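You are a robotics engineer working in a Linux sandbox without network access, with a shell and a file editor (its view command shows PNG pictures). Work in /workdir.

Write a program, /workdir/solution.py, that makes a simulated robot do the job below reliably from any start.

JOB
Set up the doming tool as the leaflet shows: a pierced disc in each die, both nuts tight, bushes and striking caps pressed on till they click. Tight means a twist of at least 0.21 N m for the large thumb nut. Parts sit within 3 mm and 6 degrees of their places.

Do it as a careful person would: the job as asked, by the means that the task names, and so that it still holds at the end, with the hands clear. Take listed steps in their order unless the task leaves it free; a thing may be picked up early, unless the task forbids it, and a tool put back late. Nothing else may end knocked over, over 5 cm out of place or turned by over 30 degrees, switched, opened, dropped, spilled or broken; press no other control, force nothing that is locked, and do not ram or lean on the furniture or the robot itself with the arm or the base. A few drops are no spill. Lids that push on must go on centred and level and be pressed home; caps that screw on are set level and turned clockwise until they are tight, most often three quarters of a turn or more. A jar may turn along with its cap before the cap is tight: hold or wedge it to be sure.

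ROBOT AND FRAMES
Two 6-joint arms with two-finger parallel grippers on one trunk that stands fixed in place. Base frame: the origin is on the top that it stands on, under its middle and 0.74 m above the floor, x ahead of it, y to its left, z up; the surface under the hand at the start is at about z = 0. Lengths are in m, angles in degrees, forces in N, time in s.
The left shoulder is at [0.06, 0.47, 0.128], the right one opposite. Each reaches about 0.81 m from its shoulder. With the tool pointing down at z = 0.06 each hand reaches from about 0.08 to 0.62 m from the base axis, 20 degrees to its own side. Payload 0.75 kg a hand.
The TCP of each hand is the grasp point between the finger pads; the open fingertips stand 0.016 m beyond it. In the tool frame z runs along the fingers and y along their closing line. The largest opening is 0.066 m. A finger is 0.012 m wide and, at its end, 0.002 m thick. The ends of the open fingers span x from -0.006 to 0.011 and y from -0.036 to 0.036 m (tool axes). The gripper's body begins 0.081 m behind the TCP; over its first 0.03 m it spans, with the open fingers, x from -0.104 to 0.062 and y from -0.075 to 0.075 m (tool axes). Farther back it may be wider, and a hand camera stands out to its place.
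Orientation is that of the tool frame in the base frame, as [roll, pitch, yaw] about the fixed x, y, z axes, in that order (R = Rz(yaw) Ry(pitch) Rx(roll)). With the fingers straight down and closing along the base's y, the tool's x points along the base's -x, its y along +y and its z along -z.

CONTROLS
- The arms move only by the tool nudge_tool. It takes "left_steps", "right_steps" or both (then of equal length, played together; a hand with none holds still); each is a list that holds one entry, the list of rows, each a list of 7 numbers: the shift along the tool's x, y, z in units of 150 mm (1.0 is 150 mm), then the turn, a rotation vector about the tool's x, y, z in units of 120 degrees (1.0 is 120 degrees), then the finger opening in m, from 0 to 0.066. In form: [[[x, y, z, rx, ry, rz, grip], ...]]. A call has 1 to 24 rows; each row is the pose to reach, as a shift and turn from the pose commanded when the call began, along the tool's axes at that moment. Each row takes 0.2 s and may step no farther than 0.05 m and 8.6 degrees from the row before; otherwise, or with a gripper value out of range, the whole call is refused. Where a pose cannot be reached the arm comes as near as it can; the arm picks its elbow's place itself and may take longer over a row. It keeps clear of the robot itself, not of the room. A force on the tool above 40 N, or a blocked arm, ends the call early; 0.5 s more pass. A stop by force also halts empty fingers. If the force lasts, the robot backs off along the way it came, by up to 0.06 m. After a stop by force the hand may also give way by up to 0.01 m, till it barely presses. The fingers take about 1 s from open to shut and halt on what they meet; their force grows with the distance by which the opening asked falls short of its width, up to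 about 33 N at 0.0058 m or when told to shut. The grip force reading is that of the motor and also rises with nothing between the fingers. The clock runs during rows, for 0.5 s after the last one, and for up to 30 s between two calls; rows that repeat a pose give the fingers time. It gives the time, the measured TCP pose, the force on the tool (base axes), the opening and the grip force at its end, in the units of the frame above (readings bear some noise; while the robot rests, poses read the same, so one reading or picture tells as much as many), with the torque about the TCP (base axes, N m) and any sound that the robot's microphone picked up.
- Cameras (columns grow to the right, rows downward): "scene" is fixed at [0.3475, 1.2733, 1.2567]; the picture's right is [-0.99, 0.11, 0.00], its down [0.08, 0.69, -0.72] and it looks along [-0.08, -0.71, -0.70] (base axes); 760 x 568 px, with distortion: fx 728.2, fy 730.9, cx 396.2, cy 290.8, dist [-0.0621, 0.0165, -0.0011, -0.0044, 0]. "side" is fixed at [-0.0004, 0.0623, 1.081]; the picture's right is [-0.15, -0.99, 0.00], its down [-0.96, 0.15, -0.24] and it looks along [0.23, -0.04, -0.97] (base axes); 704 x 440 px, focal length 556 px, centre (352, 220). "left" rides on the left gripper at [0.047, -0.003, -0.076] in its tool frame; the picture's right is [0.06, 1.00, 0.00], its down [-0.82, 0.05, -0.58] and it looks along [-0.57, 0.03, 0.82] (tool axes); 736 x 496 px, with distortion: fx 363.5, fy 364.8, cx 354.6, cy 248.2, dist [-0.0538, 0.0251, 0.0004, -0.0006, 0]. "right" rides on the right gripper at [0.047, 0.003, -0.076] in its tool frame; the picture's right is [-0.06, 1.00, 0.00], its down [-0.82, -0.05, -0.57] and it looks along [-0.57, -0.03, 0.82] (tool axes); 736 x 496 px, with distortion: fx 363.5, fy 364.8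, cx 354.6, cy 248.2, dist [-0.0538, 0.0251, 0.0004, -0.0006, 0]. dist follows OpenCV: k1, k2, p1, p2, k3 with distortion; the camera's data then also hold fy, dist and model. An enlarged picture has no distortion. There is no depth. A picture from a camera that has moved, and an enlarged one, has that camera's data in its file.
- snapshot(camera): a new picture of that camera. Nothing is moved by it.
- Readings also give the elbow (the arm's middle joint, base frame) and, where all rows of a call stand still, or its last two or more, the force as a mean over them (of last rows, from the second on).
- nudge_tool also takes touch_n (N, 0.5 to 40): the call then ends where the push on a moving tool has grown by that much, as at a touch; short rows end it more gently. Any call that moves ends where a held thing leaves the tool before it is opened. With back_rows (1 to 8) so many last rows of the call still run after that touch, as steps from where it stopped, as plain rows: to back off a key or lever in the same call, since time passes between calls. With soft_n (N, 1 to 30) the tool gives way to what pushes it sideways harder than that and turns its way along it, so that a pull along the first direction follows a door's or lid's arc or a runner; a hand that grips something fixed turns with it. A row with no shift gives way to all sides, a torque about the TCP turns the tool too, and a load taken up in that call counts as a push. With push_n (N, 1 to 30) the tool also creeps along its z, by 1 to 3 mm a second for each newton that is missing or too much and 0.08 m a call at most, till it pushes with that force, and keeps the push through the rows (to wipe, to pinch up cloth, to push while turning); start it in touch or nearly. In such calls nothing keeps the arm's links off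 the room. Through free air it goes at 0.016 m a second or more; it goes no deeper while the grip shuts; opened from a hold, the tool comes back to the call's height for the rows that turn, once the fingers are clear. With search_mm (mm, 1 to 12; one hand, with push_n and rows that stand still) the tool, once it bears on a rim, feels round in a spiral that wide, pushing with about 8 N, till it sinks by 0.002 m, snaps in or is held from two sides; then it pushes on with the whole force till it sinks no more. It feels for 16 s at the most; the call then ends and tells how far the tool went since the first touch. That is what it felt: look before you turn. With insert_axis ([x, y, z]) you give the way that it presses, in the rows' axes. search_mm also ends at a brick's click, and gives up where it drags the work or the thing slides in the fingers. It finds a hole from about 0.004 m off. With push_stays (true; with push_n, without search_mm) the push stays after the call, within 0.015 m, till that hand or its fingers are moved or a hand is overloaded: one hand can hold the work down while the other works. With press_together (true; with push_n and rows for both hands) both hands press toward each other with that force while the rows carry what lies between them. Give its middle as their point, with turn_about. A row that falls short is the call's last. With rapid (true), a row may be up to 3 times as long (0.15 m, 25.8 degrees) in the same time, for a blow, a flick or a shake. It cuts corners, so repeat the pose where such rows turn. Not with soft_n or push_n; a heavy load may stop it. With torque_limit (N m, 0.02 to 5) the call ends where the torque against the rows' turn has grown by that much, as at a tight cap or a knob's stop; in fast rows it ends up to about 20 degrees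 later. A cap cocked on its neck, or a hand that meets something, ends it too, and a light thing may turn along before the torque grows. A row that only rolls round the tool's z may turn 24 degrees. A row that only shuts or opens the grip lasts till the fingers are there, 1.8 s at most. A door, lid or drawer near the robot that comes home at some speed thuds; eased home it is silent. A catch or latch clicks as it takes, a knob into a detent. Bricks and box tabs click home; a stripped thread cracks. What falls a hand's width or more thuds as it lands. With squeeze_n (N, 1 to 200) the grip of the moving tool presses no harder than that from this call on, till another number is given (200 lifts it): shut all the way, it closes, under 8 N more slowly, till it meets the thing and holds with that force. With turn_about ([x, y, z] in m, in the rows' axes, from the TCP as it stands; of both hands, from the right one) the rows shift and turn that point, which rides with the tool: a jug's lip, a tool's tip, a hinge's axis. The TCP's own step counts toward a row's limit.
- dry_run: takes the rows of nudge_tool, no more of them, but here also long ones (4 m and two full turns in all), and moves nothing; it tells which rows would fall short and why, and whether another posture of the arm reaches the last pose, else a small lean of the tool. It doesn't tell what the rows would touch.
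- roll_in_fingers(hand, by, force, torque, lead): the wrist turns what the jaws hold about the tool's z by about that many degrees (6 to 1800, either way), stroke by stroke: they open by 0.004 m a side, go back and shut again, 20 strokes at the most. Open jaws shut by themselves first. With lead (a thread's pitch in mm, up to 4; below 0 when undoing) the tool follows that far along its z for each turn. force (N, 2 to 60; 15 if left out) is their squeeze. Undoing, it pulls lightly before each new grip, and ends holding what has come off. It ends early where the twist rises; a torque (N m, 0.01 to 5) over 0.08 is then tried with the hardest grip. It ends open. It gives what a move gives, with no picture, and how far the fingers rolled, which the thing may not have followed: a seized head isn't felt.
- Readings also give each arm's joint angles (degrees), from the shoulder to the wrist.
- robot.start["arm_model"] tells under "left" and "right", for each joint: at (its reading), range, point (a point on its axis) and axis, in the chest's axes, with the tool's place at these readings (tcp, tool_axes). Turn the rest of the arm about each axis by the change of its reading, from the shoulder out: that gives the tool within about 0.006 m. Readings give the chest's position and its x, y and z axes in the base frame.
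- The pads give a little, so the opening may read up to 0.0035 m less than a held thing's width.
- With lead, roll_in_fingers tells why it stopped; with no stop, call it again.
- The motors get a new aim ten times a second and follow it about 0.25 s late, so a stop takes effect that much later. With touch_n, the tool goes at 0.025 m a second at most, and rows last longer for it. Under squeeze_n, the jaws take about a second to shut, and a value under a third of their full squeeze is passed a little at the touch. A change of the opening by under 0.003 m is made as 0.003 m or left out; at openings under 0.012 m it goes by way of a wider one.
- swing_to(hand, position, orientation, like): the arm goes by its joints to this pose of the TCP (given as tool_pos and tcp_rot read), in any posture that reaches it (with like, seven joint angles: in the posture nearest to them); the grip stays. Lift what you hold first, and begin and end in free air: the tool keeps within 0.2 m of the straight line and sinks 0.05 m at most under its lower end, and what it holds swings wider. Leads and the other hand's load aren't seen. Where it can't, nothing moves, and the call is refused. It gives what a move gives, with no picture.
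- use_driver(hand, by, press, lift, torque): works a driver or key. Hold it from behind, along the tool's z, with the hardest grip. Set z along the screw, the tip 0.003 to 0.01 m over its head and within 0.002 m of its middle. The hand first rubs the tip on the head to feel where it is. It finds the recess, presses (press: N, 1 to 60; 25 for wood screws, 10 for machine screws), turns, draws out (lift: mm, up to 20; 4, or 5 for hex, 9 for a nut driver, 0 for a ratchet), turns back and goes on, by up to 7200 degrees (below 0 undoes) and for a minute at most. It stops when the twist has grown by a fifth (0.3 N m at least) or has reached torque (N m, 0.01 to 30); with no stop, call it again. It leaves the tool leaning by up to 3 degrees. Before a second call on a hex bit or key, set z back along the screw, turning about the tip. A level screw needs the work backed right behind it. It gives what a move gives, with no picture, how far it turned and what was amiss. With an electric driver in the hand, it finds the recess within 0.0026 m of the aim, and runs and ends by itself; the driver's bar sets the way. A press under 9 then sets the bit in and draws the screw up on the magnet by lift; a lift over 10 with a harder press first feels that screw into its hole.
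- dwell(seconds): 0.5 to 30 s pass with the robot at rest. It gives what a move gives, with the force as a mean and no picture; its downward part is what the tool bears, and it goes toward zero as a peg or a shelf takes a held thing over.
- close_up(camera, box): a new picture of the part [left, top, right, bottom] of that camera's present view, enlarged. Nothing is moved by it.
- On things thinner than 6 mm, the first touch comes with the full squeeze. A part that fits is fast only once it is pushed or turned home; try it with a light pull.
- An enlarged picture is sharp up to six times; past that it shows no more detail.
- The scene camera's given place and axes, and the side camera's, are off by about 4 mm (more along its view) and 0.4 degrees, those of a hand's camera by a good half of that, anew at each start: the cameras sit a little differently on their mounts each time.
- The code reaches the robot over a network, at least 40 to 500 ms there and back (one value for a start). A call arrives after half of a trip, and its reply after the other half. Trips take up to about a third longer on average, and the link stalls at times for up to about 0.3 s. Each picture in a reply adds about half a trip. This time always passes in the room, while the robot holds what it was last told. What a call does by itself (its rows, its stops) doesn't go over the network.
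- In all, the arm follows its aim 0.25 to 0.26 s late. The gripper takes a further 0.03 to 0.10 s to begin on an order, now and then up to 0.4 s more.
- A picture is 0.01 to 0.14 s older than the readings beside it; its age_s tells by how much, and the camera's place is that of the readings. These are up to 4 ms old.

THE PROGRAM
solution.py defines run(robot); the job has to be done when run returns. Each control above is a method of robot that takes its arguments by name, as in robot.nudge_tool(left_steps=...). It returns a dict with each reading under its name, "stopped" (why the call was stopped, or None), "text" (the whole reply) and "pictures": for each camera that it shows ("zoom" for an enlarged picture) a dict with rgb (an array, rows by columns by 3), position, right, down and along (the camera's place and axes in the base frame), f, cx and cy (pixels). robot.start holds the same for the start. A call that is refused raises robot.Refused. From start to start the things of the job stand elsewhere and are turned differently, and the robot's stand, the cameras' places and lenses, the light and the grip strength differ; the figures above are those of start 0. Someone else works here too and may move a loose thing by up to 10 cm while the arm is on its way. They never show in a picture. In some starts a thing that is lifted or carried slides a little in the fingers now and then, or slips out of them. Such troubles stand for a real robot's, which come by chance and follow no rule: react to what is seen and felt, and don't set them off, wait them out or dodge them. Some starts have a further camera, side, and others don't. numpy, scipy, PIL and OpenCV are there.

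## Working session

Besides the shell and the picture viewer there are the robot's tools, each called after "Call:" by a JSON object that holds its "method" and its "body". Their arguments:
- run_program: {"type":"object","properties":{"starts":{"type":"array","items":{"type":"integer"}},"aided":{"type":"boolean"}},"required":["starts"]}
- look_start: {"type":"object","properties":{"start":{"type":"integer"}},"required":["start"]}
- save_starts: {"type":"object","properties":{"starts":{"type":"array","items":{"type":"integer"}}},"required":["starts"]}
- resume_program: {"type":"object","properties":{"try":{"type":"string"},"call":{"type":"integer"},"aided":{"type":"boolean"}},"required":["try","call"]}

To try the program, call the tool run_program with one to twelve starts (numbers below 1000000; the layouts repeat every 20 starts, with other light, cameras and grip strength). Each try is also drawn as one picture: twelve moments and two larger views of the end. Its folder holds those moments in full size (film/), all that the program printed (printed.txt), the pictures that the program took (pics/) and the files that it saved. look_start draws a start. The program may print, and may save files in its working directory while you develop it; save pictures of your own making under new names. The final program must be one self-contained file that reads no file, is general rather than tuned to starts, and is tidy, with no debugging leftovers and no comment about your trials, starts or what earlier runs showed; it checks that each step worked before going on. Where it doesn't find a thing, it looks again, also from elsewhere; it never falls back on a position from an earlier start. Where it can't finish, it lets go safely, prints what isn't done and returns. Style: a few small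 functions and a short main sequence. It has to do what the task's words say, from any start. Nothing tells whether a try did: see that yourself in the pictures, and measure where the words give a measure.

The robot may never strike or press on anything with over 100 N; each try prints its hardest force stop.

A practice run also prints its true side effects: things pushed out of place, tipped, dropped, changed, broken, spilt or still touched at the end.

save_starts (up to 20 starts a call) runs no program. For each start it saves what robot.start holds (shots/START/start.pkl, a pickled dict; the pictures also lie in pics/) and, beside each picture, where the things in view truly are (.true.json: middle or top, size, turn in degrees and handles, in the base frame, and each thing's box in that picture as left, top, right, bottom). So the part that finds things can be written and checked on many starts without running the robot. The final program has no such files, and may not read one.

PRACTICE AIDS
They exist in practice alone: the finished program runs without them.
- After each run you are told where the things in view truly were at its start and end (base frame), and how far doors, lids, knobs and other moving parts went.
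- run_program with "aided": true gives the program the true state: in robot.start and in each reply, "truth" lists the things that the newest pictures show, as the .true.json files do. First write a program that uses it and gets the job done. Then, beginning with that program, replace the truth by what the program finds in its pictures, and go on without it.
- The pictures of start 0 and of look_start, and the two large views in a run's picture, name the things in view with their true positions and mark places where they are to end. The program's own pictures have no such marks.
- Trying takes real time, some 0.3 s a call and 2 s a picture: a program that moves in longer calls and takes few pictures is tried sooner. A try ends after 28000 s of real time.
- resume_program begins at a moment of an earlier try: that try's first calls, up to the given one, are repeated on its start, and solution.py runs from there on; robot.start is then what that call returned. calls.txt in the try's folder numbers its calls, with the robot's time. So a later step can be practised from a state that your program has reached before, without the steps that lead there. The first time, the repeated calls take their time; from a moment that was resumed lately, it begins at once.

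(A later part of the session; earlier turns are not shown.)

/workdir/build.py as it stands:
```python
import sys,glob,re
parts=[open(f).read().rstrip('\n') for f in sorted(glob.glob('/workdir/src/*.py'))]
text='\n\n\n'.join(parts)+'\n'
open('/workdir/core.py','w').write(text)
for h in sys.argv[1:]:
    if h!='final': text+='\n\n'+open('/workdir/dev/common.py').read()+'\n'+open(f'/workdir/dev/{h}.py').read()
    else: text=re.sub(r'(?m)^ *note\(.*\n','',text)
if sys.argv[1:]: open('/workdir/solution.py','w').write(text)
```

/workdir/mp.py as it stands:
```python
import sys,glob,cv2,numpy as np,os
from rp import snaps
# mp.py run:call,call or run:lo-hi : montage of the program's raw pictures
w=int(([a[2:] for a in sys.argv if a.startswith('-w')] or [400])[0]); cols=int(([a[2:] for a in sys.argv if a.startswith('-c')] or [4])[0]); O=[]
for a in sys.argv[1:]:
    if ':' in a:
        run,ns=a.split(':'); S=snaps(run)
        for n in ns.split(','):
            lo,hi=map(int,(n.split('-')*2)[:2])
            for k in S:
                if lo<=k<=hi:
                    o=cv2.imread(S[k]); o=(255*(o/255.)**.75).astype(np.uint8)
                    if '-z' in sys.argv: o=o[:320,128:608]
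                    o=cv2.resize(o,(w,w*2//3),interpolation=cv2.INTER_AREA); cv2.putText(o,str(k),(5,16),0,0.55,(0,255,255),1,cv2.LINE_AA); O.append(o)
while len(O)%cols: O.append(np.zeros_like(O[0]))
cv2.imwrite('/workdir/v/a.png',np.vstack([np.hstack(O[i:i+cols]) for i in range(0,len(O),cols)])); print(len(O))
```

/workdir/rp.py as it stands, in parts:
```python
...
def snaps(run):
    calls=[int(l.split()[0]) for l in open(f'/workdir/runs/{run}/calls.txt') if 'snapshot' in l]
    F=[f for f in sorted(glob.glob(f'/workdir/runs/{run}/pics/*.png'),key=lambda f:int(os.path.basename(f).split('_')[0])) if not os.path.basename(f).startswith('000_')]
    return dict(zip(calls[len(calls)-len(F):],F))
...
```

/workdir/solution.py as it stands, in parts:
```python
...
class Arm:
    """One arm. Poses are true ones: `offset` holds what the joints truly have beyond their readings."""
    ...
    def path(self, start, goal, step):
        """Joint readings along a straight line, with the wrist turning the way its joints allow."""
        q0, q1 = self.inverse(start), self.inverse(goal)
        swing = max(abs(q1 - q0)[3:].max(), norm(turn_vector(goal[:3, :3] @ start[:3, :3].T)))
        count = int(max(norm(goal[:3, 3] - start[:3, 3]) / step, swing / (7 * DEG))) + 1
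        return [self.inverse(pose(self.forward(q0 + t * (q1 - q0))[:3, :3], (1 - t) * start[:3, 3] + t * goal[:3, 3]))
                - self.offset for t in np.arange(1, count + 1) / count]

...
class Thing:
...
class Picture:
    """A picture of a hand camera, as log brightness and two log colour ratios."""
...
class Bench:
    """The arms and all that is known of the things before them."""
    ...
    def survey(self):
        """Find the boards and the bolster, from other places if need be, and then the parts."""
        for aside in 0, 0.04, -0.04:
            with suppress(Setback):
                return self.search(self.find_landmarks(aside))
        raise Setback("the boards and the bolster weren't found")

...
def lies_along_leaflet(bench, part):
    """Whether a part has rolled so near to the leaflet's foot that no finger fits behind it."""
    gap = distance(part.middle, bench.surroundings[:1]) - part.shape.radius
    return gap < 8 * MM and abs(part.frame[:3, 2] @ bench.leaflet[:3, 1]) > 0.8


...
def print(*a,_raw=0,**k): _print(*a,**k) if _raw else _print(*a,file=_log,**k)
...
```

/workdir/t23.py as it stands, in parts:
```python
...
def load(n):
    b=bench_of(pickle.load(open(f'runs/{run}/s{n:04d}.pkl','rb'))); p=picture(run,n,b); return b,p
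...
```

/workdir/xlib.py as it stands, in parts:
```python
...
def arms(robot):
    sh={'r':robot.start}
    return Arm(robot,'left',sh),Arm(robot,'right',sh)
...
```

View /workdir/v/a.png

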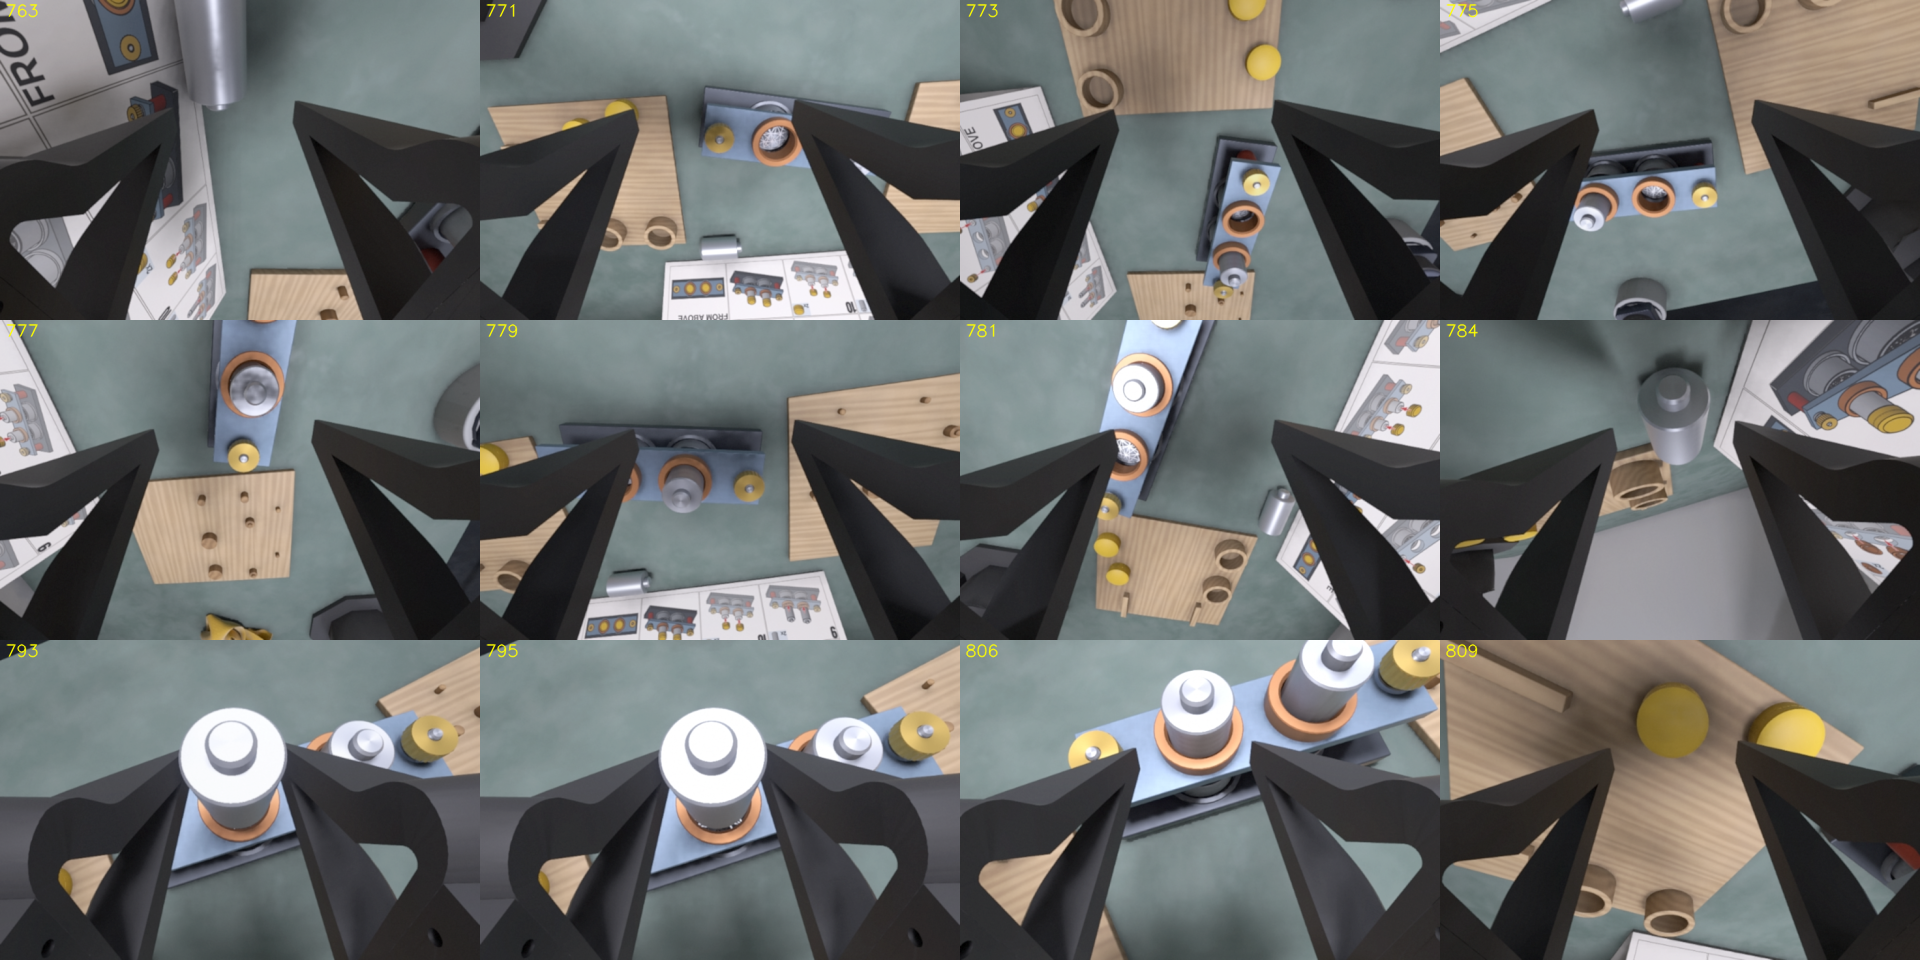

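```bash
cd /workdir; echo '{}' > dev/resume.json; cp -r src old/src_i; python3 build.py final; python3 lint.py; awk 'length>120' solution.py; grep -n -E "note\(|pickle|open\(|DEV" solution.py | grep -v "def open_for\|open_for(" ; cat > t41.py <<'E'
import sys,glob,os,json,cv2,pickle,time,numpy as np
import solution as S
from rp import snaps
for run in sorted(glob.glob('runs/051_*'))[int(sys.argv[1])::2]:
    run=os.path.basename(run); st=pickle.load(open(sorted(glob.glob(f'runs/{run}/ck*.pkl'))[0],'rb'))
    b=S.Bench.__new__(S.Bench); b.arms=[]; b.held=b.grasp=b.leaflet=None; b.tried=[]; b.fixed,b.loose,b.assembly=[],[],[]
    for d in st['arms']: a=S.Arm.__new__(S.Arm); a.__dict__=dict(d); a.opening=0.0659; b.arms.append(a)
    b.arm=b.arms[0]; F=snaps(run); it=iter(sorted(F))
    def look(self):
        f=F[next(it)]; d=json.load(open(f[:-3]+'json')); d['rgb']=cv2.imread(f)[...,::-1].copy(); return S.Picture(self,d)
    S.Arm.look=look; S.Arm.move=lambda *a,**k:None
    t=time.time(); b.survey()
    old=[S.Thing(*x) for x in st['loose']]
    worst=max(min([np.linalg.norm(o.middle-n.middle) for n in b.loose if n.kind==o.kind] or [9]) for o in old)
    print(run,len(old),len(b.loose),'worst %.1f'%(worst*1e3),'leaflet %.0f'%((b.leaflet[0,3]-b.far_edge)*1e3),'%.0fs'%(time.time()-t),[p.kind for p in b.loose if S.lies_along_leaflet(b,p)],flush=True)
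E
(python3 t41.py 0 & python3 t41.py 1; wait)
```

```text
long pick 28
long __init__ 28
051_start120 17 17 worst 0.1 leaflet 28 14s []
051_start124 17 17 worst 0.1 leaflet 44 14s []
051_start126 17 17 worst 0.0 leaflet 26 13s []
051_start125 17 17 worst 0.0 leaflet 52 19s []
051_start128 17 17 worst 0.1 leaflet 54 14s []
051_start127 17 17 worst 0.1 leaflet 44 14s []
051_start130 17 17 worst 0.0 leaflet 40 12s []
051_start129 17 17 worst 0.1 leaflet 38 12s []
051_start135 17 17 worst 0.1 leaflet 32 12s []
051_start131 17 17 worst 0.0 leaflet 42 13s []
051_start140 17 17 worst 0.4 leaflet 28 13s []
051_start154 17 17 worst 0.1 leaflet 18 32s []
```

Call:
{"method": "run_program", "body": {"starts": [204,205,206,207,208,209,210,211,212,213,214,215]}}

```text
start 204: the program ran to its end; ended at 1215 s after 716 calls; force stops 0; side effects: none; picture: runs/053_start204/film.png
truly, at the start (base frame, m): die bolster middle [0.282, -0.135, 0.046], turned -166.0 degrees; guide plate middle [0.345, -0.505, 0.026], turned 0.0 degrees; cup die middle [0.434, 0.207, 0.024], turned 88.0 degrees; pierced disc middle [0.349, 0.204, 0.024], turned -93.0 degrees; post sleeve middle [0.356, 0.043, 0.03], turned -161.0 degrees; thick washer middle [0.285, 0.218, 0.021], turned -93.0 degrees; doming punch middle [0.44, -0.242, 0.018], turned -1.0 degrees; cup die middle [0.422, 0.073, 0.024], turned -93.0 degrees; pierced disc middle [0.345, 0.129, 0.024], turned -93.0 degrees; post sleeve middle [0.22, 0.115, 0.03], turned -104.0 degrees; thick washer middle [0.278, 0.103, 0.021], turned -93.0 degrees; doming punch middle [0.408, -0.385, 0.044], turned 174.0 degrees; large thumb nut middle [0.271, 0.171, 0.017], turned 80.0 degrees; guide bush middle [0.327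, -0.314, 0.02], turned -144.0 degrees; striking cap middle [0.26, -0.335, 0.019], turned -90.0 degrees; large thumb nut middle [0.224, 0.041, 0.017], turned -23.0 degrees
truly, at the end (base frame, m): die bolster middle [0.282, -0.135, 0.046], turned -166.0 degrees; guide plate middle [0.282, -0.135, 0.065], turned 14.0 degrees; cup die middle [0.318, -0.126, 0.033], turned 177.0 degrees; pierced disc middle [0.247, -0.144, 0.046], turned -111.0 degrees; post sleeve middle [0.378, -0.111, 0.039], turned 180.0 degrees; thick washer middle [0.187, -0.158, 0.072], turned 101.0 degrees; doming punch middle [0.248, -0.143, 0.082], turned 93.0 degrees; cup die middle [0.247, -0.143, 0.033], turned -95.0 degrees; pierced disc middle [0.318, -0.126, 0.046], turned 85.0 degrees; post sleeve middle [0.187, -0.158, 0.039], turned -120.0 degrees; thick washer middle [0.377, -0.111, 0.072], turned 88.0 degrees; doming punch middle [0.317, -0.126, 0.082], turned -142.0 degrees; large thumb nut middle [0.187, -0.158, 0.081], turned -83.0 degrees; guide bush middle [0.317, -0.126, 0.071], turned -115.0 degrees; striking cap middle [0.248, -0.143, 0.118], turned -46.0 degrees; large thumb nut middle [0.377, -0.112, 0.081], turned -77.0 degrees

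start 205: the program ran to its end; ended at 1424 s after 744 calls; force stops 0; side effects: none; picture: runs/053_start205/film.png
truly, at the start (base frame, m): die bolster middle [0.229, 0.028, 0.046], turned 7.0 degrees; guide plate middle [0.28, -0.317, 0.026], turned -1.0 degrees; cup die middle [0.38, 0.382, 0.024], turned -90.0 degrees; pierced disc middle [0.3, 0.405, 0.024], turned -90.0 degrees; post sleeve middle [0.3, 0.252, 0.03], turned -90.0 degrees; thick washer middle [0.235, 0.415, 0.021], turned -90.0 degrees; doming punch middle [0.379, -0.081, 0.035], turned -111.0 degrees; cup die middle [0.38, 0.278, 0.024], turned -90.0 degrees; pierced disc middle [0.3, 0.33, 0.024], turned -90.0 degrees; post sleeve middle [0.31, 0.201, 0.021], turned 47.0 degrees; thick washer middle [0.235, 0.3, 0.021], turned -90.0 degrees; doming punch middle [0.37, -0.234, 0.044], turned -91.0 degrees; large thumb nut middle [0.199, 0.231, 0.017], turned -4.0 degrees; guide bush middle [0.313, -0.159, 0.02], turned -178.0 degrees; striking cap middle [0.208, -0.166, 0.019], turned -148.0 degrees; large thumb nut middle [0.221, 0.341, 0.017], turned -94.0 degrees
truly, at the end (base frame, m): die bolster middle [0.229, 0.029, 0.046], turned 7.0 degrees; guide plate middle [0.229, 0.029, 0.065], turned 7.0 degrees; cup die middle [0.264, 0.032, 0.033], turned -114.0 degrees; pierced disc middle [0.192, 0.024, 0.046], turned -130.0 degrees; post sleeve middle [0.326, 0.041, 0.039], turned -85.0 degrees; thick washer middle [0.132, 0.017, 0.072], turned -114.0 degrees; doming punch middle [0.264, 0.033, 0.082], turned 2.0 degrees; cup die middle [0.193, 0.024, 0.033], turned -98.0 degrees; pierced disc middle [0.265, 0.033, 0.046], turned -97.0 degrees; post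 sleeve middle [0.132, 0.017, 0.039], turned 38.0 degrees; thick washer middle [0.326, 0.04, 0.072], turned -102.0 degrees; doming punch middle [0.192, 0.025, 0.082], turned -55.0 degrees; large thumb nut middle [0.132, 0.017, 0.081], turned -4.0 degrees; guide bush middle [0.193, 0.025, 0.071], turned -171.0 degrees; striking cap middle [0.192, 0.025, 0.118], turned -126.0 degrees; large thumb nut middle [0.326, 0.041, 0.081], turned -104.0 degrees
die: stopped in row 5 (left hand): the held thing left the tool; the commanded pose is now the measured one
nut: it isn't where it should be

start 206: the program ran to its end; ended at 2037 s after 1019 calls; force stops 2, the hardest at 42 N; side effects: none; picture: runs/053_start206/film.png
truly, at the start (base frame, m): die bolster middle [0.293, -0.103, 0.046], turned 154.0 degrees; guide plate middle [0.324, -0.444, 0.026], turned -3.0 degrees; cup die middle [0.427, 0.264, 0.024], turned 10.0 degrees; pierced disc middle [0.35, 0.255, 0.024], turned -90.0 degrees; post sleeve middle [0.211, 0.04, 0.011], turned -179.0 degrees; thick washer middle [0.285, 0.265, 0.021], turned -90.0 degrees; doming punch middle [0.422, -0.279, 0.044], turned -93.0 degrees; cup die middle [0.43, 0.128, 0.024], turned -90.0 degrees; pierced disc middle [0.35, 0.18, 0.024], turned -90.0 degrees; post sleeve middle [0.222, 0.174, 0.03], turned -148.0 degrees; thick washer middle [0.285, 0.15, 0.021], turned -90.0 degrees; doming punch middle [0.417, -0.364, 0.044], turned -93.0 degrees; large thumb nut middle [0.272, 0.194, 0.017], turned -113.0 degrees; guide bush middle [0.343, -0.266, 0.02], turned -44.0 degrees; striking cap middle [0.24, -0.25, 0.019], turned 73.0 degrees; large thumb nut middle [0.307, 0.089, 0.017],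 turned -101.0 degrees
truly, at the end (base frame, m): die bolster middle [0.293, -0.103, 0.046], turned 154.0 degrees; guide plate middle [0.292, -0.103, 0.065], turned -26.0 degrees; cup die middle [0.261, -0.088, 0.033], turned 14.0 degrees; pierced disc middle [0.325, -0.119, 0.046], turned 17.0 degrees; post sleeve middle [0.382, -0.146, 0.039], turned 159.0 degrees; thick washer middle [0.205, -0.06, 0.072], turned -15.0 degrees; doming punch middle [0.261, -0.087, 0.082], turned -59.0 degrees; cup die middle [0.325, -0.119, 0.033], turned -101.0 degrees; pierced disc middle [0.261, -0.088, 0.046], turned -116.0 degrees; post sleeve middle [0.205, -0.06, 0.039], turned -159.0 degrees; thick washer middle [0.381, -0.146, 0.072], turned -142.0 degrees; doming punch middle [0.325, -0.119, 0.082], turned -59.0 degrees; large thumb nut middle [0.381, -0.146, 0.081], turned 117.0 degrees; guide bush middle [0.26, -0.087, 0.071], turned -44.0 degrees; striking cap middle [0.325, -0.119, 0.118], turned 77.0 degrees; large thumb nut middle [0.205, -0.06, 0.081], turned -147.0 degrees
nut: stopped in row 6 (right hand): the held thing left the tool; the commanded pose is now the measured one
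nut: no part was found that the fingers can take
nut: stopped in row 1 (left hand): the force on the tool passed its limit at 42 N (the readings are from after the stop); the commanded pose is now the measured one
nut: stopped in row 1 (left hand): the force on the tool passed its limit at 42 N (the readings are from after the stop); the commanded pose is now the measured one

start 207: the program ran to its end; ended at 1125 s after 743 calls; force stops 0; side effects: none; picture: runs/053_start207/film.png
truly, at the start (base frame, m): die bolster middle [0.288, -0.039, 0.046], turned -91.0 degrees; guide plate middle [0.345, -0.405, 0.026], turned 0.0 degrees; cup die middle [0.423, 0.322, 0.024], turned -141.0 degrees; pierced disc middle [0.35, 0.305, 0.024], turned -90.0 degrees; post sleeve middle [0.224, 0.223, 0.03], turned -153.0 degrees; thick washer middle [0.285, 0.315, 0.021], turned -90.0 degrees; doming punch middle [0.425, -0.134, 0.018], turned 3.0 degrees; cup die middle [0.435, 0.143, 0.024], turned 56.0 degrees; pierced disc middle [0.35, 0.23, 0.024], turned -90.0 degrees; post sleeve middle [0.298, 0.099, 0.02], turned -36.0 degrees; thick washer middle [0.285, 0.2, 0.021], turned -90.0 degrees; doming punch middle [0.433, -0.32, 0.044], turned -90.0 degrees; large thumb nut middle [0.243, 0.275, 0.017], turned -90.0 degrees; guide bush middle [0.348, -0.217, 0.02], turned 77.0 degrees; striking cap middle [0.263, -0.205, 0.019], turned 167.0 degrees; large thumb nut middle [0.228, 0.327, 0.017], turned 58.0 degrees
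truly, at the end (base frame, m): die bolster middle [0.288, -0.039, 0.046], turned -91.0 degrees; guide plate middle [0.288, -0.039, 0.065], turned 89.0 degrees; cup die middle [0.288, -0.003, 0.033], turned 174.0 degrees; pierced disc middle [0.288, -0.003, 0.046], turned -120.0 degrees; post sleeve middle [0.29, 0.059, 0.039], turned -154.0 degrees; thick washer middle [0.29, 0.059, 0.072], turned -117.0 degrees; doming punch middle [0.287, -0.075, 0.082], turned -24.0 degrees; cup die middle [0.287, -0.075, 0.033], turned 54.0 degrees; pierced disc middle [0.286, -0.075, 0.046], turned -106.0 degrees; post sleeve middle [0.285, -0.137, 0.039], turned 45.0 degrees; thick washer middle [0.285, -0.137, 0.072], turned -77.0 degrees; doming punch middle [0.289, -0.003, 0.082], turned -61.0 degrees; large thumb nut middle [0.285, -0.137, 0.081], turned -165.0 degrees; guide bush middle [0.288, -0.003, 0.071], turned 91.0 degrees; striking cap middle [0.287, -0.075, 0.118], turned 166.0 degrees; large thumb nut middle [0.29, 0.059, 0.081], turned 21.0 degrees

start 208: the program ran to its end; ended at 1803 s after 1021 calls; force stops 0; side effects: none; picture: runs/053_start208/film.png
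truly, at the start (base frame, m): die bolster middle [0.322, -0.038, 0.046], turned -13.0 degrees; guide plate middle [0.345, -0.405, 0.026], turned 0.0 degrees; cup die middle [0.437, 0.258, 0.024], turned -40.0 degrees; pierced disc middle [0.35, 0.305, 0.024], turned -90.0 degrees; post sleeve middle [0.289, 0.124, 0.03], turned 135.0 degrees; thick washer middle [0.285, 0.315, 0.021], turned -90.0 degrees; doming punch middle [0.432, -0.143, 0.018], turned -177.0 degrees; cup die middle [0.43, 0.178, 0.024], turned -90.0 degrees; pierced disc middle [0.35, 0.23, 0.024], turned -90.0 degrees; post sleeve middle [0.278, 0.275, 0.03], turned -109.0 degrees; thick washer middle [0.285, 0.2, 0.021], turned -90.0 degrees; doming punch middle [0.433, -0.32, 0.044], turned -90.0 degrees; large thumb nut middle [0.224, 0.147, 0.017], turned -52.0 degrees; guide bush middle [0.345, -0.185, 0.016], turned -93.0 degrees; striking cap middle [0.246, -0.242, 0.019], turned -25.0 degrees; large thumb nut middle [0.372, 0.108, 0.009], turned 15.0 degrees
truly, at the end (base frame, m): die bolster middle [0.322, -0.038, 0.046], turned -13.0 degrees; guide plate middle [0.321, -0.038, 0.065], turned -13.0 degrees; cup die middle [0.357, -0.047, 0.033], turned -37.0 degrees; pierced disc middle [0.287, -0.03, 0.046], turned -101.0 degrees; post sleeve middle [0.226, -0.015, 0.039], turned 137.0 degrees; thick washer middle [0.227, -0.015, 0.072], turned -131.0 degrees; doming punch middle [0.073, 0.066, 0.018], turned -170.0 degrees; cup die middle [0.287, -0.03, 0.033], turned -103.0 degrees; pierced disc middle [0.357, -0.047, 0.046], turned -96.0 degrees; post sleeve middle [0.417, -0.061, 0.039], turned -61.0 degrees; thick washer middle [0.417, -0.061, 0.072], turned 61.0 degrees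; doming punch middle [0.287, -0.029, 0.082], turned -43.0 degrees; large thumb nut middle [0.227, -0.015, 0.081], turned -153.0 degrees; guide bush middle [0.356, -0.046, 0.071], turned -151.0 degrees; striking cap middle [0.246, -0.242, 0.019], turned -25.0 degrees; large thumb nut middle [0.417, -0.061, 0.081], turned -32.0 degrees
plate: it doesn't sit in its seat
punch: stopped in row 4 (right hand): the held thing left the tool; the commanded pose is now the measured one
punch: it lies the other way round
punch: stopped in row 5 (left hand): the held thing left the tool; the commanded pose is now the measured one
punch: it isn't where it should be
punch: no part was found that the fingers can take
punch: no part was found that the fingers can take
punch: no part was found that the fingers can take
punch: no part was found that the fingers can take
punch: no part was found that the fingers can take
punch: no part was found that the fingers can take
punch: no part was found that the fingers can take
Stopped: gave up on a punch. Not done: punch, cap, cap

start 209: the program ran to its end; ended at 1336 s after 744 calls; force stops 0; side effects: none; picture: runs/053_start209/film.png
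truly, at the start (base frame, m): die bolster middle [0.24, 0.047, 0.046], turned 34.0 degrees; guide plate middle [0.274, -0.305, 0.026], turned -7.0 degrees; cup die middle [0.38, 0.382, 0.024], turned -90.0 degrees; pierced disc middle [0.3, 0.405, 0.024], turned -90.0 degrees; post sleeve middle [0.149, 0.203, 0.011], turned -43.0 degrees; thick washer middle [0.235, 0.415, 0.021], turned -90.0 degrees; doming punch middle [0.381, -0.146, 0.044], turned -97.0 degrees; cup die middle [0.38, 0.278, 0.024], turned -90.0 degrees; pierced disc middle [0.3, 0.33, 0.024], turned -90.0 degrees; post sleeve middle [0.382, 0.204, 0.021], turned 37.0 degrees; thick washer middle [0.235, 0.3, 0.021], turned -90.0 degrees; doming punch middle [0.371, -0.231, 0.044], turned -97.0 degrees; large thumb nut middle [0.204, 0.351, 0.017], turned 143.0 degrees; guide bush middle [0.303, -0.107, 0.02], turned 2.0 degrees; striking cap middle [0.198, -0.117, 0.019], turned 94.0 degrees; large thumb nut middle [0.281, 0.277, 0.017], turned -91.0 degrees
truly, at the end (base frame, m): die bolster middle [0.24, 0.047, 0.046], turned 34.0 degrees; guide plate middle [0.24, 0.048, 0.065], turned 34.0 degrees; cup die middle [0.21, 0.027, 0.033], turned -160.0 degrees; pierced disc middle [0.209, 0.028, 0.046], turned -176.0 degrees; post sleeve middle [0.158, -0.008, 0.039], turned -130.0 degrees; thick washer middle [0.158, -0.008, 0.072], turned -151.0 degrees; doming punch middle [0.21, 0.027, 0.082], turned -62.0 degrees; cup die middle [0.27, 0.067, 0.033], turned -160.0 degrees; pierced disc middle [0.27, 0.067, 0.046], turned -144.0 degrees; post sleeve middle [0.322, 0.102, 0.039], turned 84.0 degrees; thick washer middle [0.321, 0.101, 0.072], turned -102.0 degrees; doming punch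 middle [0.27, 0.067, 0.082], turned -77.0 degrees; large thumb nut middle [0.321, 0.102, 0.081], turned 131.0 degrees; guide bush middle [0.27, 0.068, 0.071], turned 6.0 degrees; striking cap middle [0.27, 0.067, 0.118], turned 113.0 degrees; large thumb nut middle [0.158, -0.008, 0.081], turned -157.0 degrees

start 210: the program ran to its end; ended at 1410 s after 803 calls; force stops 0; side effects: none; picture: runs/053_start210/film.png
truly, at the start (base frame, m): die bolster middle [0.3, -0.14, 0.046], turned -90.0 degrees; guide plate middle [0.345, -0.505, 0.026], turned 0.0 degrees; cup die middle [0.433, 0.154, 0.024], turned 94.0 degrees; pierced disc middle [0.35, 0.205, 0.024], turned -90.0 degrees; post sleeve middle [0.287, 0.143, 0.03], turned -177.0 degrees; thick washer middle [0.285, 0.215, 0.021], turned -90.0 degrees; doming punch middle [0.433, -0.335, 0.044], turned -90.0 degrees; cup die middle [0.421, 0.038, 0.024], turned 153.0 degrees; pierced disc middle [0.35, 0.13, 0.024], turned -90.0 degrees; post sleeve middle [0.262, 0.029, 0.03], turned 156.0 degrees; thick washer middle [0.285, 0.1, 0.021], turned -90.0 degrees; doming punch middle [0.433, -0.42, 0.044], turned -90.0 degrees; large thumb nut middle [0.224, 0.201, 0.017], turned -5.0 degrees; guide bush middle [0.312, -0.349, 0.02], turned -13.0 degrees; striking cap middle [0.221, -0.286, 0.015], turned -150.0 degrees; large thumb nut middle [0.243, 0.08, 0.017], turned -90.0 degrees
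truly, at the end (base frame, m): die bolster middle [0.3, -0.14, 0.046], turned -90.0 degrees; guide plate middle [0.299, -0.14, 0.065], turned 90.0 degrees; cup die middle [0.299, -0.176, 0.033], turned 29.0 degrees; pierced disc middle [0.299, -0.175, 0.046], turned 32.0 degrees; post sleeve middle [0.3, -0.238, 0.039], turned -161.0 degrees; thick washer middle [0.299, -0.041, 0.072], turned -117.0 degrees; doming punch middle [0.3, -0.176, 0.082], turned -60.0 degrees; cup die middle [0.3, -0.105, 0.033], turned 138.0 degrees; pierced disc middle [0.3, -0.105, 0.046], turned -105.0 degrees; post sleeve middle [0.3, -0.042, 0.039], turned 143.0 degrees; thick washer middle [0.3, -0.238, 0.072], turned 97.0 degrees; doming punch middle [0.299, -0.104, 0.082], turned -44.0 degrees; large thumb nut middle [0.3, -0.238, 0.081], turned -65.0 degrees; guide bush middle [0.299, -0.176, 0.071], turned 6.0 degrees; striking cap middle [0.3, -0.177, 0.118], turned -165.0 degrees; large thumb nut middle [0.3, -0.042, 0.081], turned 142.0 degrees

start 211: the program ran to its end; ended at 1315 s after 756 calls; force stops 0; side effects: none; picture: runs/053_start211/film.png
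truly, at the start (base frame, m): die bolster middle [0.27, -0.089, 0.046], turned -100.0 degrees; guide plate middle [0.345, -0.455, 0.026], turned 0.0 degrees; cup die middle [0.425, 0.283, 0.024], turned 52.0 degrees; pierced disc middle [0.35, 0.255, 0.024], turned -90.0 degrees; post sleeve middle [0.41, 0.043, 0.011], turned 173.0 degrees; thick washer middle [0.285, 0.265, 0.021], turned -90.0 degrees; doming punch middle [0.443, -0.191, 0.018], turned 0.0 degrees; cup die middle [0.43, 0.128, 0.024], turned -90.0 degrees; pierced disc middle [0.35, 0.18, 0.024], turned -90.0 degrees; post sleeve middle [0.288, 0.071, 0.03], turned -115.0 degrees; thick washer middle [0.285, 0.15, 0.021], turned -90.0 degrees; doming punch middle [0.433, -0.37, 0.044], turned -90.0 degrees; large thumb nut middle [0.235, 0.248, 0.017], turned -59.0 degrees; guide bush middle [0.345, -0.285, 0.02], turned -90.0 degrees; striking cap middle [0.239, -0.307, 0.019], turned 62.0 degrees; large thumb nut middle [0.243, 0.13, 0.017], turned -90.0 degrees
truly, at the end (base frame, m): die bolster middle [0.27, -0.089, 0.046], turned -100.0 degrees; guide plate middle [0.269, -0.089, 0.065], turned 80.0 degrees; cup die middle [0.276, -0.053, 0.033], turned 116.0 degrees; pierced disc middle [0.276, -0.053, 0.046], turned -115.0 degrees; post sleeve middle [0.252, -0.185, 0.039], turned 59.0 degrees; thick washer middle [0.287, 0.007, 0.072], turned -119.0 degrees; doming punch middle [0.264, -0.125, 0.082], turned -47.0 degrees; cup die middle [0.263, -0.124, 0.033], turned -100.0 degrees; pierced disc middle [0.263, -0.125, 0.046], turned -100.0 degrees; post sleeve middle [0.287, 0.008, 0.039], turned -125.0 degrees; thick washer middle [0.252, -0.184, 0.072], turned -72.0 degrees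; doming punch middle [0.276, -0.054, 0.082], turned -40.0 degrees; large thumb nut middle [0.252, -0.185, 0.081], turned -142.0 degrees; guide bush middle [0.263, -0.125, 0.071], turned -56.0 degrees; striking cap middle [0.264, -0.125, 0.118], turned 95.0 degrees; large thumb nut middle [0.287, 0.008, 0.081], turned 158.0 degrees
punch: it lies the other way round

start 212: the program ran to its end; ended at 1208 s after 719 calls; force stops 0; side effects: none; picture: runs/053_start212/film.png
truly, at the start (base frame, m): die bolster middle [0.233, -0.096, 0.046], turned -89.0 degrees; guide plate middle [0.3, -0.468, 0.026], turned 2.0 degrees; cup die middle [0.381, 0.207, 0.024], turned 75.0 degrees; pierced disc middle [0.3, 0.255, 0.024], turned -90.0 degrees; post sleeve middle [0.199, 0.04, 0.021], turned 12.0 degrees; thick washer middle [0.235, 0.265, 0.021], turned -90.0 degrees; doming punch middle [0.381, -0.294, 0.044], turned -88.0 degrees; cup die middle [0.38, 0.128, 0.024], turned -90.0 degrees; pierced disc middle [0.3, 0.18, 0.024], turned -90.0 degrees; post sleeve middle [0.326, 0.111, 0.03], turned -176.0 degrees; thick washer middle [0.235, 0.15, 0.021], turned -90.0 degrees; doming punch middle [0.384, -0.379, 0.044], turned -88.0 degrees; large thumb nut middle [0.296, 0.06, 0.009], turned -83.0 degrees; guide bush middle [0.303, -0.274, 0.02], turned 101.0 degrees; striking cap middle [0.194, -0.319, 0.019], turned 3.0 degrees; large thumb nut middle [0.181, 0.199, 0.017], turned 157.0 degrees
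truly, at the end (base frame, m): die bolster middle [0.233, -0.096, 0.046], turned -89.0 degrees; guide plate middle [0.233, -0.095, 0.065], turned 90.0 degrees; cup die middle [0.233, -0.06, 0.033], turned 75.0 degrees; pierced disc middle [0.233, -0.131, 0.046], turned -88.0 degrees; post sleeve middle [0.235, -0.194, 0.039], turned 124.0 degrees; thick washer middle [0.235, -0.194, 0.072], turned -75.0 degrees; doming punch middle [0.233, -0.059, 0.082], turned -58.0 degrees; cup die middle [0.233, -0.132, 0.033], turned -60.0 degrees; pierced disc middle [0.233, -0.06, 0.046], turned 0.0 degrees; post sleeve middle [0.232, 0.002, 0.039], turned 166.0 degrees; thick washer middle [0.232, 0.002, 0.072], turned -103.0 degrees; doming punch middle [0.233, -0.131, 0.082], turned -43.0 degrees; large thumb nut middle [0.234, -0.194, 0.081], turned 59.0 degrees; guide bush middle [0.233, -0.131, 0.071], turned 132.0 degrees; striking cap middle [0.233, -0.059, 0.118], turned 34.0 degrees; large thumb nut middle [0.232, 0.002, 0.081], turned 121.0 degrees
cap: it isn't where it should be

start 213: the program ran to its end; ended at 1194 s after 801 calls; force stops 0; side effects: none; picture: runs/053_start213/film.png
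truly, at the start (base frame, m): die bolster middle [0.319, -0.142, 0.046], turned 34.0 degrees; guide plate middle [0.351, -0.506, 0.026], turned 1.0 degrees; cup die middle [0.415, 0.157, 0.024], turned 174.0 degrees; pierced disc middle [0.35, 0.205, 0.024], turned -90.0 degrees; post sleeve middle [0.42, 0.218, 0.03], turned 132.0 degrees; thick washer middle [0.285, 0.215, 0.021], turned -90.0 degrees; doming punch middle [0.436, -0.334, 0.044], turned -89.0 degrees; cup die middle [0.431, 0.035, 0.024], turned -21.0 degrees; pierced disc middle [0.35, 0.13, 0.024], turned -90.0 degrees; post sleeve middle [0.223, 0.049, 0.03], turned -43.0 degrees; thick washer middle [0.285, 0.1, 0.021], turned -90.0 degrees; doming punch middle [0.438, -0.419, 0.044], turned -89.0 degrees; large thumb nut middle [0.246, 0.153, 0.017], turned 72.0 degrees; guide bush middle [0.348, -0.336, 0.02], turned -89.0 degrees; striking cap middle [0.263, -0.338, 0.019], turned -89.0 degrees; large thumb nut middle [0.306, 0.002, 0.008], turned -127.0 degrees
truly, at the end (base frame, m): die bolster middle [0.319, -0.143, 0.046], turned 34.0 degrees; guide plate middle [0.318, -0.142, 0.065], turned 34.0 degrees; cup die middle [0.289, -0.163, 0.033], turned 117.0 degrees; pierced disc middle [0.289, -0.162, 0.046], turned -71.0 degrees; post sleeve middle [0.238, -0.198, 0.039], turned 80.0 degrees; thick washer middle [0.238, -0.198, 0.072], turned -72.0 degrees; doming punch middle [0.348, -0.122, 0.082], turned -55.0 degrees; cup die middle [0.349, -0.122, 0.033], turned 0.0 degrees; pierced disc middle [0.349, -0.123, 0.046], turned -68.0 degrees; post sleeve middle [0.4, -0.087, 0.039], turned -81.0 degrees; thick washer middle [0.4, -0.087, 0.072], turned 147.0 degrees; doming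 punch middle [0.289, -0.162, 0.082], turned -52.0 degrees; large thumb nut middle [0.238, -0.198, 0.081], turned -160.0 degrees; guide bush middle [0.348, -0.122, 0.071], turned -70.0 degrees; striking cap middle [0.348, -0.122, 0.118], turned -71.0 degrees; large thumb nut middle [0.4, -0.087, 0.081], turned -112.0 degrees
nut: it isn't where it should be

start 214: the program ran to its end; ended at 1193 s after 812 calls; force stops 0; side effects: none; picture: runs/053_start214/film.png
truly, at the start (base frame, m): die bolster middle [0.231, 0.006, 0.046], turned 3.0 degrees; guide plate middle [0.276, -0.4, 0.026], turned -4.0 degrees; cup die middle [0.368, 0.234, 0.024], turned 166.0 degrees; pierced disc middle [0.3, 0.305, 0.024], turned -90.0 degrees; post sleeve middle [0.36, 0.174, 0.03], turned 80.0 degrees; thick washer middle [0.235, 0.315, 0.021], turned -90.0 degrees; doming punch middle [0.383, -0.147, 0.018], turned -5.0 degrees; cup die middle [0.366, 0.104, 0.021], turned -107.0 degrees; pierced disc middle [0.3, 0.23, 0.024], turned -90.0 degrees; post sleeve middle [0.248, 0.25, 0.03], turned -103.0 degrees; thick washer middle [0.235, 0.2, 0.021], turned -90.0 degrees; doming punch middle [0.369, -0.321, 0.044], turned -94.0 degrees; large thumb nut middle [0.208, 0.125, 0.017], turned 84.0 degrees; guide bush middle [0.287, -0.231, 0.02], turned -94.0 degrees; striking cap middle [0.201, -0.196, 0.019], turned 63.0 degrees; large thumb nut middle [0.27, 0.148, 0.017], turned -45.0 degrees
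truly, at the end (base frame, m): die bolster middle [0.231, 0.006, 0.046], turned 3.0 degrees; guide plate middle [0.231, 0.007, 0.065], turned 3.0 degrees; cup die middle [0.266, 0.008, 0.033], turned -177.0 degrees; pierced disc middle [0.194, 0.005, 0.046], turned -116.0 degrees; post sleeve middle [0.132, 0.001, 0.039], turned 97.0 degrees; thick washer middle [0.133, 0.001, 0.072], turned -75.0 degrees; doming punch middle [0.195, 0.004, 0.082], turned 20.0 degrees; cup die middle [0.194, 0.004, 0.033], turned -30.0 degrees; pierced disc middle [0.266, 0.009, 0.046], turned -88.0 degrees; post sleeve middle [0.328, 0.012, 0.039], turned -97.0 degrees; thick washer middle [0.328, 0.012, 0.072], turned -85.0 degrees; doming punch middle [0.267, 0.008, 0.082], turned -60.0 degrees; large thumb nut middle [0.328, 0.012, 0.081], turned 52.0 degrees; guide bush middle [0.195, 0.005, 0.071], turned -76.0 degrees; striking cap middle [0.267, 0.008, 0.12], turned 50.0 degrees; large thumb nut middle [0.133, 0.001, 0.081], turned -63.0 degrees
sleeve: it doesn't sit in its seat
bush: it isn't where it should be

start 215: the program ran to its end; ended at 1385 s after 869 calls; force stops 0; side effects: none; picture: runs/053_start215/film.png
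truly, at the start (base frame, m): die bolster middle [0.319, -0.089, 0.046], turned 32.0 degrees; guide plate middle [0.325, -0.466, 0.026], turned 1.0 degrees; cup die middle [0.43, 0.232, 0.024], turned -90.0 degrees; pierced disc middle [0.35, 0.255, 0.024], turned -90.0 degrees; post sleeve middle [0.353, 0.125, 0.03], turned -11.0 degrees; thick washer middle [0.285, 0.265, 0.021], turned -90.0 degrees; doming punch middle [0.41, -0.294, 0.044], turned -89.0 degrees; cup die middle [0.43, 0.128, 0.024], turned -90.0 degrees; pierced disc middle [0.35, 0.18, 0.024], turned -90.0 degrees; post sleeve middle [0.428, 0.034, 0.011], turned -2.0 degrees; thick washer middle [0.285, 0.15, 0.021], turned -90.0 degrees; doming punch middle [0.411, -0.379, 0.044], turned -89.0 degrees; large thumb nut middle [0.256, 0.211, 0.017], turned 14.0 degrees; guide bush middle [0.346, -0.301, 0.02], turned -87.0 degrees; striking cap middle [0.237, -0.298, 0.019], turned -89.0 degrees; large thumb nut middle [0.243, 0.13, 0.017], turned -90.0 degrees
truly, at the end (base frame, m): die bolster middle [0.319, -0.089, 0.046], turned 32.0 degrees; guide plate middle [0.319, -0.088, 0.065], turned 32.0 degrees; cup die middle [0.288, -0.107, 0.033], turned -104.0 degrees; pierced disc middle [0.288, -0.107, 0.046], turned -104.0 degrees; post sleeve middle [0.402, -0.037, 0.039], turned -8.0 degrees; thick washer middle [0.235, -0.14, 0.072], turned 32.0 degrees; doming punch middle [0.35, -0.07, 0.082], turned -72.0 degrees; cup die middle [0.349, -0.07, 0.033], turned -40.0 degrees; pierced disc middle [0.349, -0.07, 0.046], turned -90.0 degrees; post sleeve middle [0.236, -0.141, 0.039], turned -163.0 degrees; thick washer middle [0.402, -0.037, 0.072], turned -78.0 degrees; doming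 punch middle [0.289, -0.107, 0.082], turned -39.0 degrees; large thumb nut middle [0.235, -0.14, 0.081], turned -136.0 degrees; guide bush middle [0.349, -0.069, 0.071], turned -71.0 degrees; striking cap middle [0.289, -0.107, 0.118], turned -74.0 degrees; large thumb nut middle [0.402, -0.037, 0.081], turned -105.0 degrees
sleeve: it isn't where it should be
nut: the fingers missed it
nut: it can't be set down as it is held
```

```bash
cd /workdir; ls runs/053_start208/film | head -20; python3 - <<'E'
import cv2,glob,numpy as np
im=cv2.imread('/workdir/runs/053_start208/film.png'); print(im.shape)
E
grep -n -v -E "nudge_tool$|snapshot$" runs/053_start208/calls.txt | cut -c1-160 | head -20; cat runs/053_start208/printed.txt | head -3
```

```text
00_0s.png
01_54s.png
02_125s.png
03_177s.png
04_277s.png
05_429s.png
06_656s.png
07_853s.png
08_1051s.png
09_1230s.png
10_1520s.png
11_1803s.png
(1000, 1280, 3)
plate: it doesn't sit in its seat
punch: stopped in row 4 (right hand): the held thing left the tool; the commanded pose is now the measured one
punch: it lies the other way round
```

View /workdir/runs/053_start208/film.png

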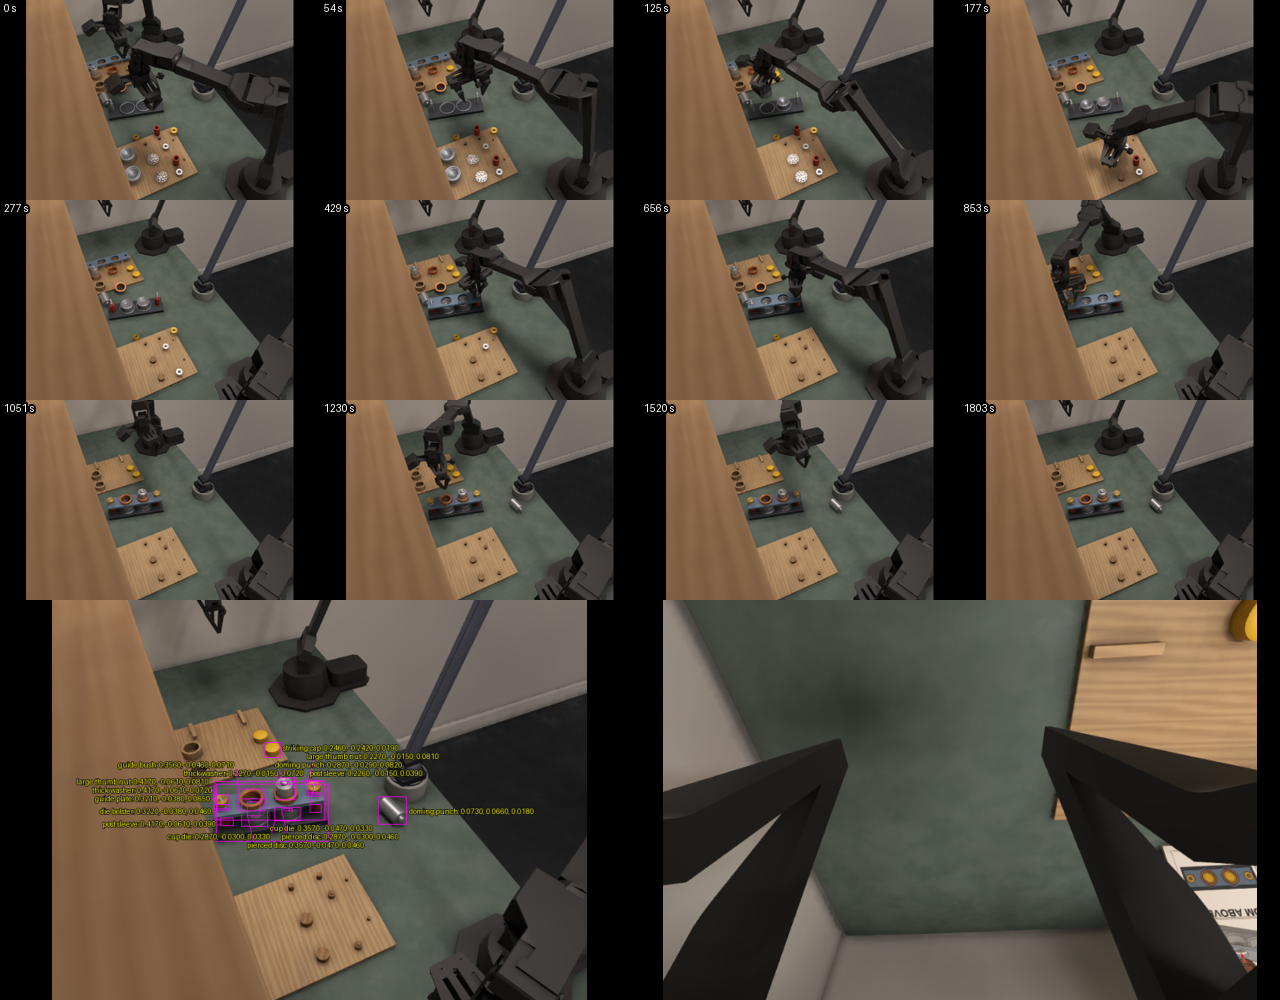

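```bash
cd /workdir; awk 'NR>=560 && NR<=760 && /snapshot/ {printf "%s:%s ", $1,$2}' runs/053_start208/calls.txt; echo; python3 mp.py 053_start208:625-720 -c6 -w330
```

```text
571:899.2 575:907.8 583:919.7 585:921.0 595:932.2 598:935.7 610:952.5 618:965.0 620:966.6 628:975.9 631:979.6 643:997.6 651:1008.6 653:1010.2 666:1025.6 669:1032.8 681:1051.0 683:1055.2 685:1058.4 687:1062.1 689:1066.1 691:1069.0 695:1078.4 698:1084.6 702:1097.0 709:1108.4 711:1112.6 713:1115.8 715:1119.5 717:1123.5 719:1126.7 723:1137.8 732:1153.0 734:1154.6 739:1160.1 744:1175.7 755:1192.5 757:1196.7 759:1199.8 
24
```

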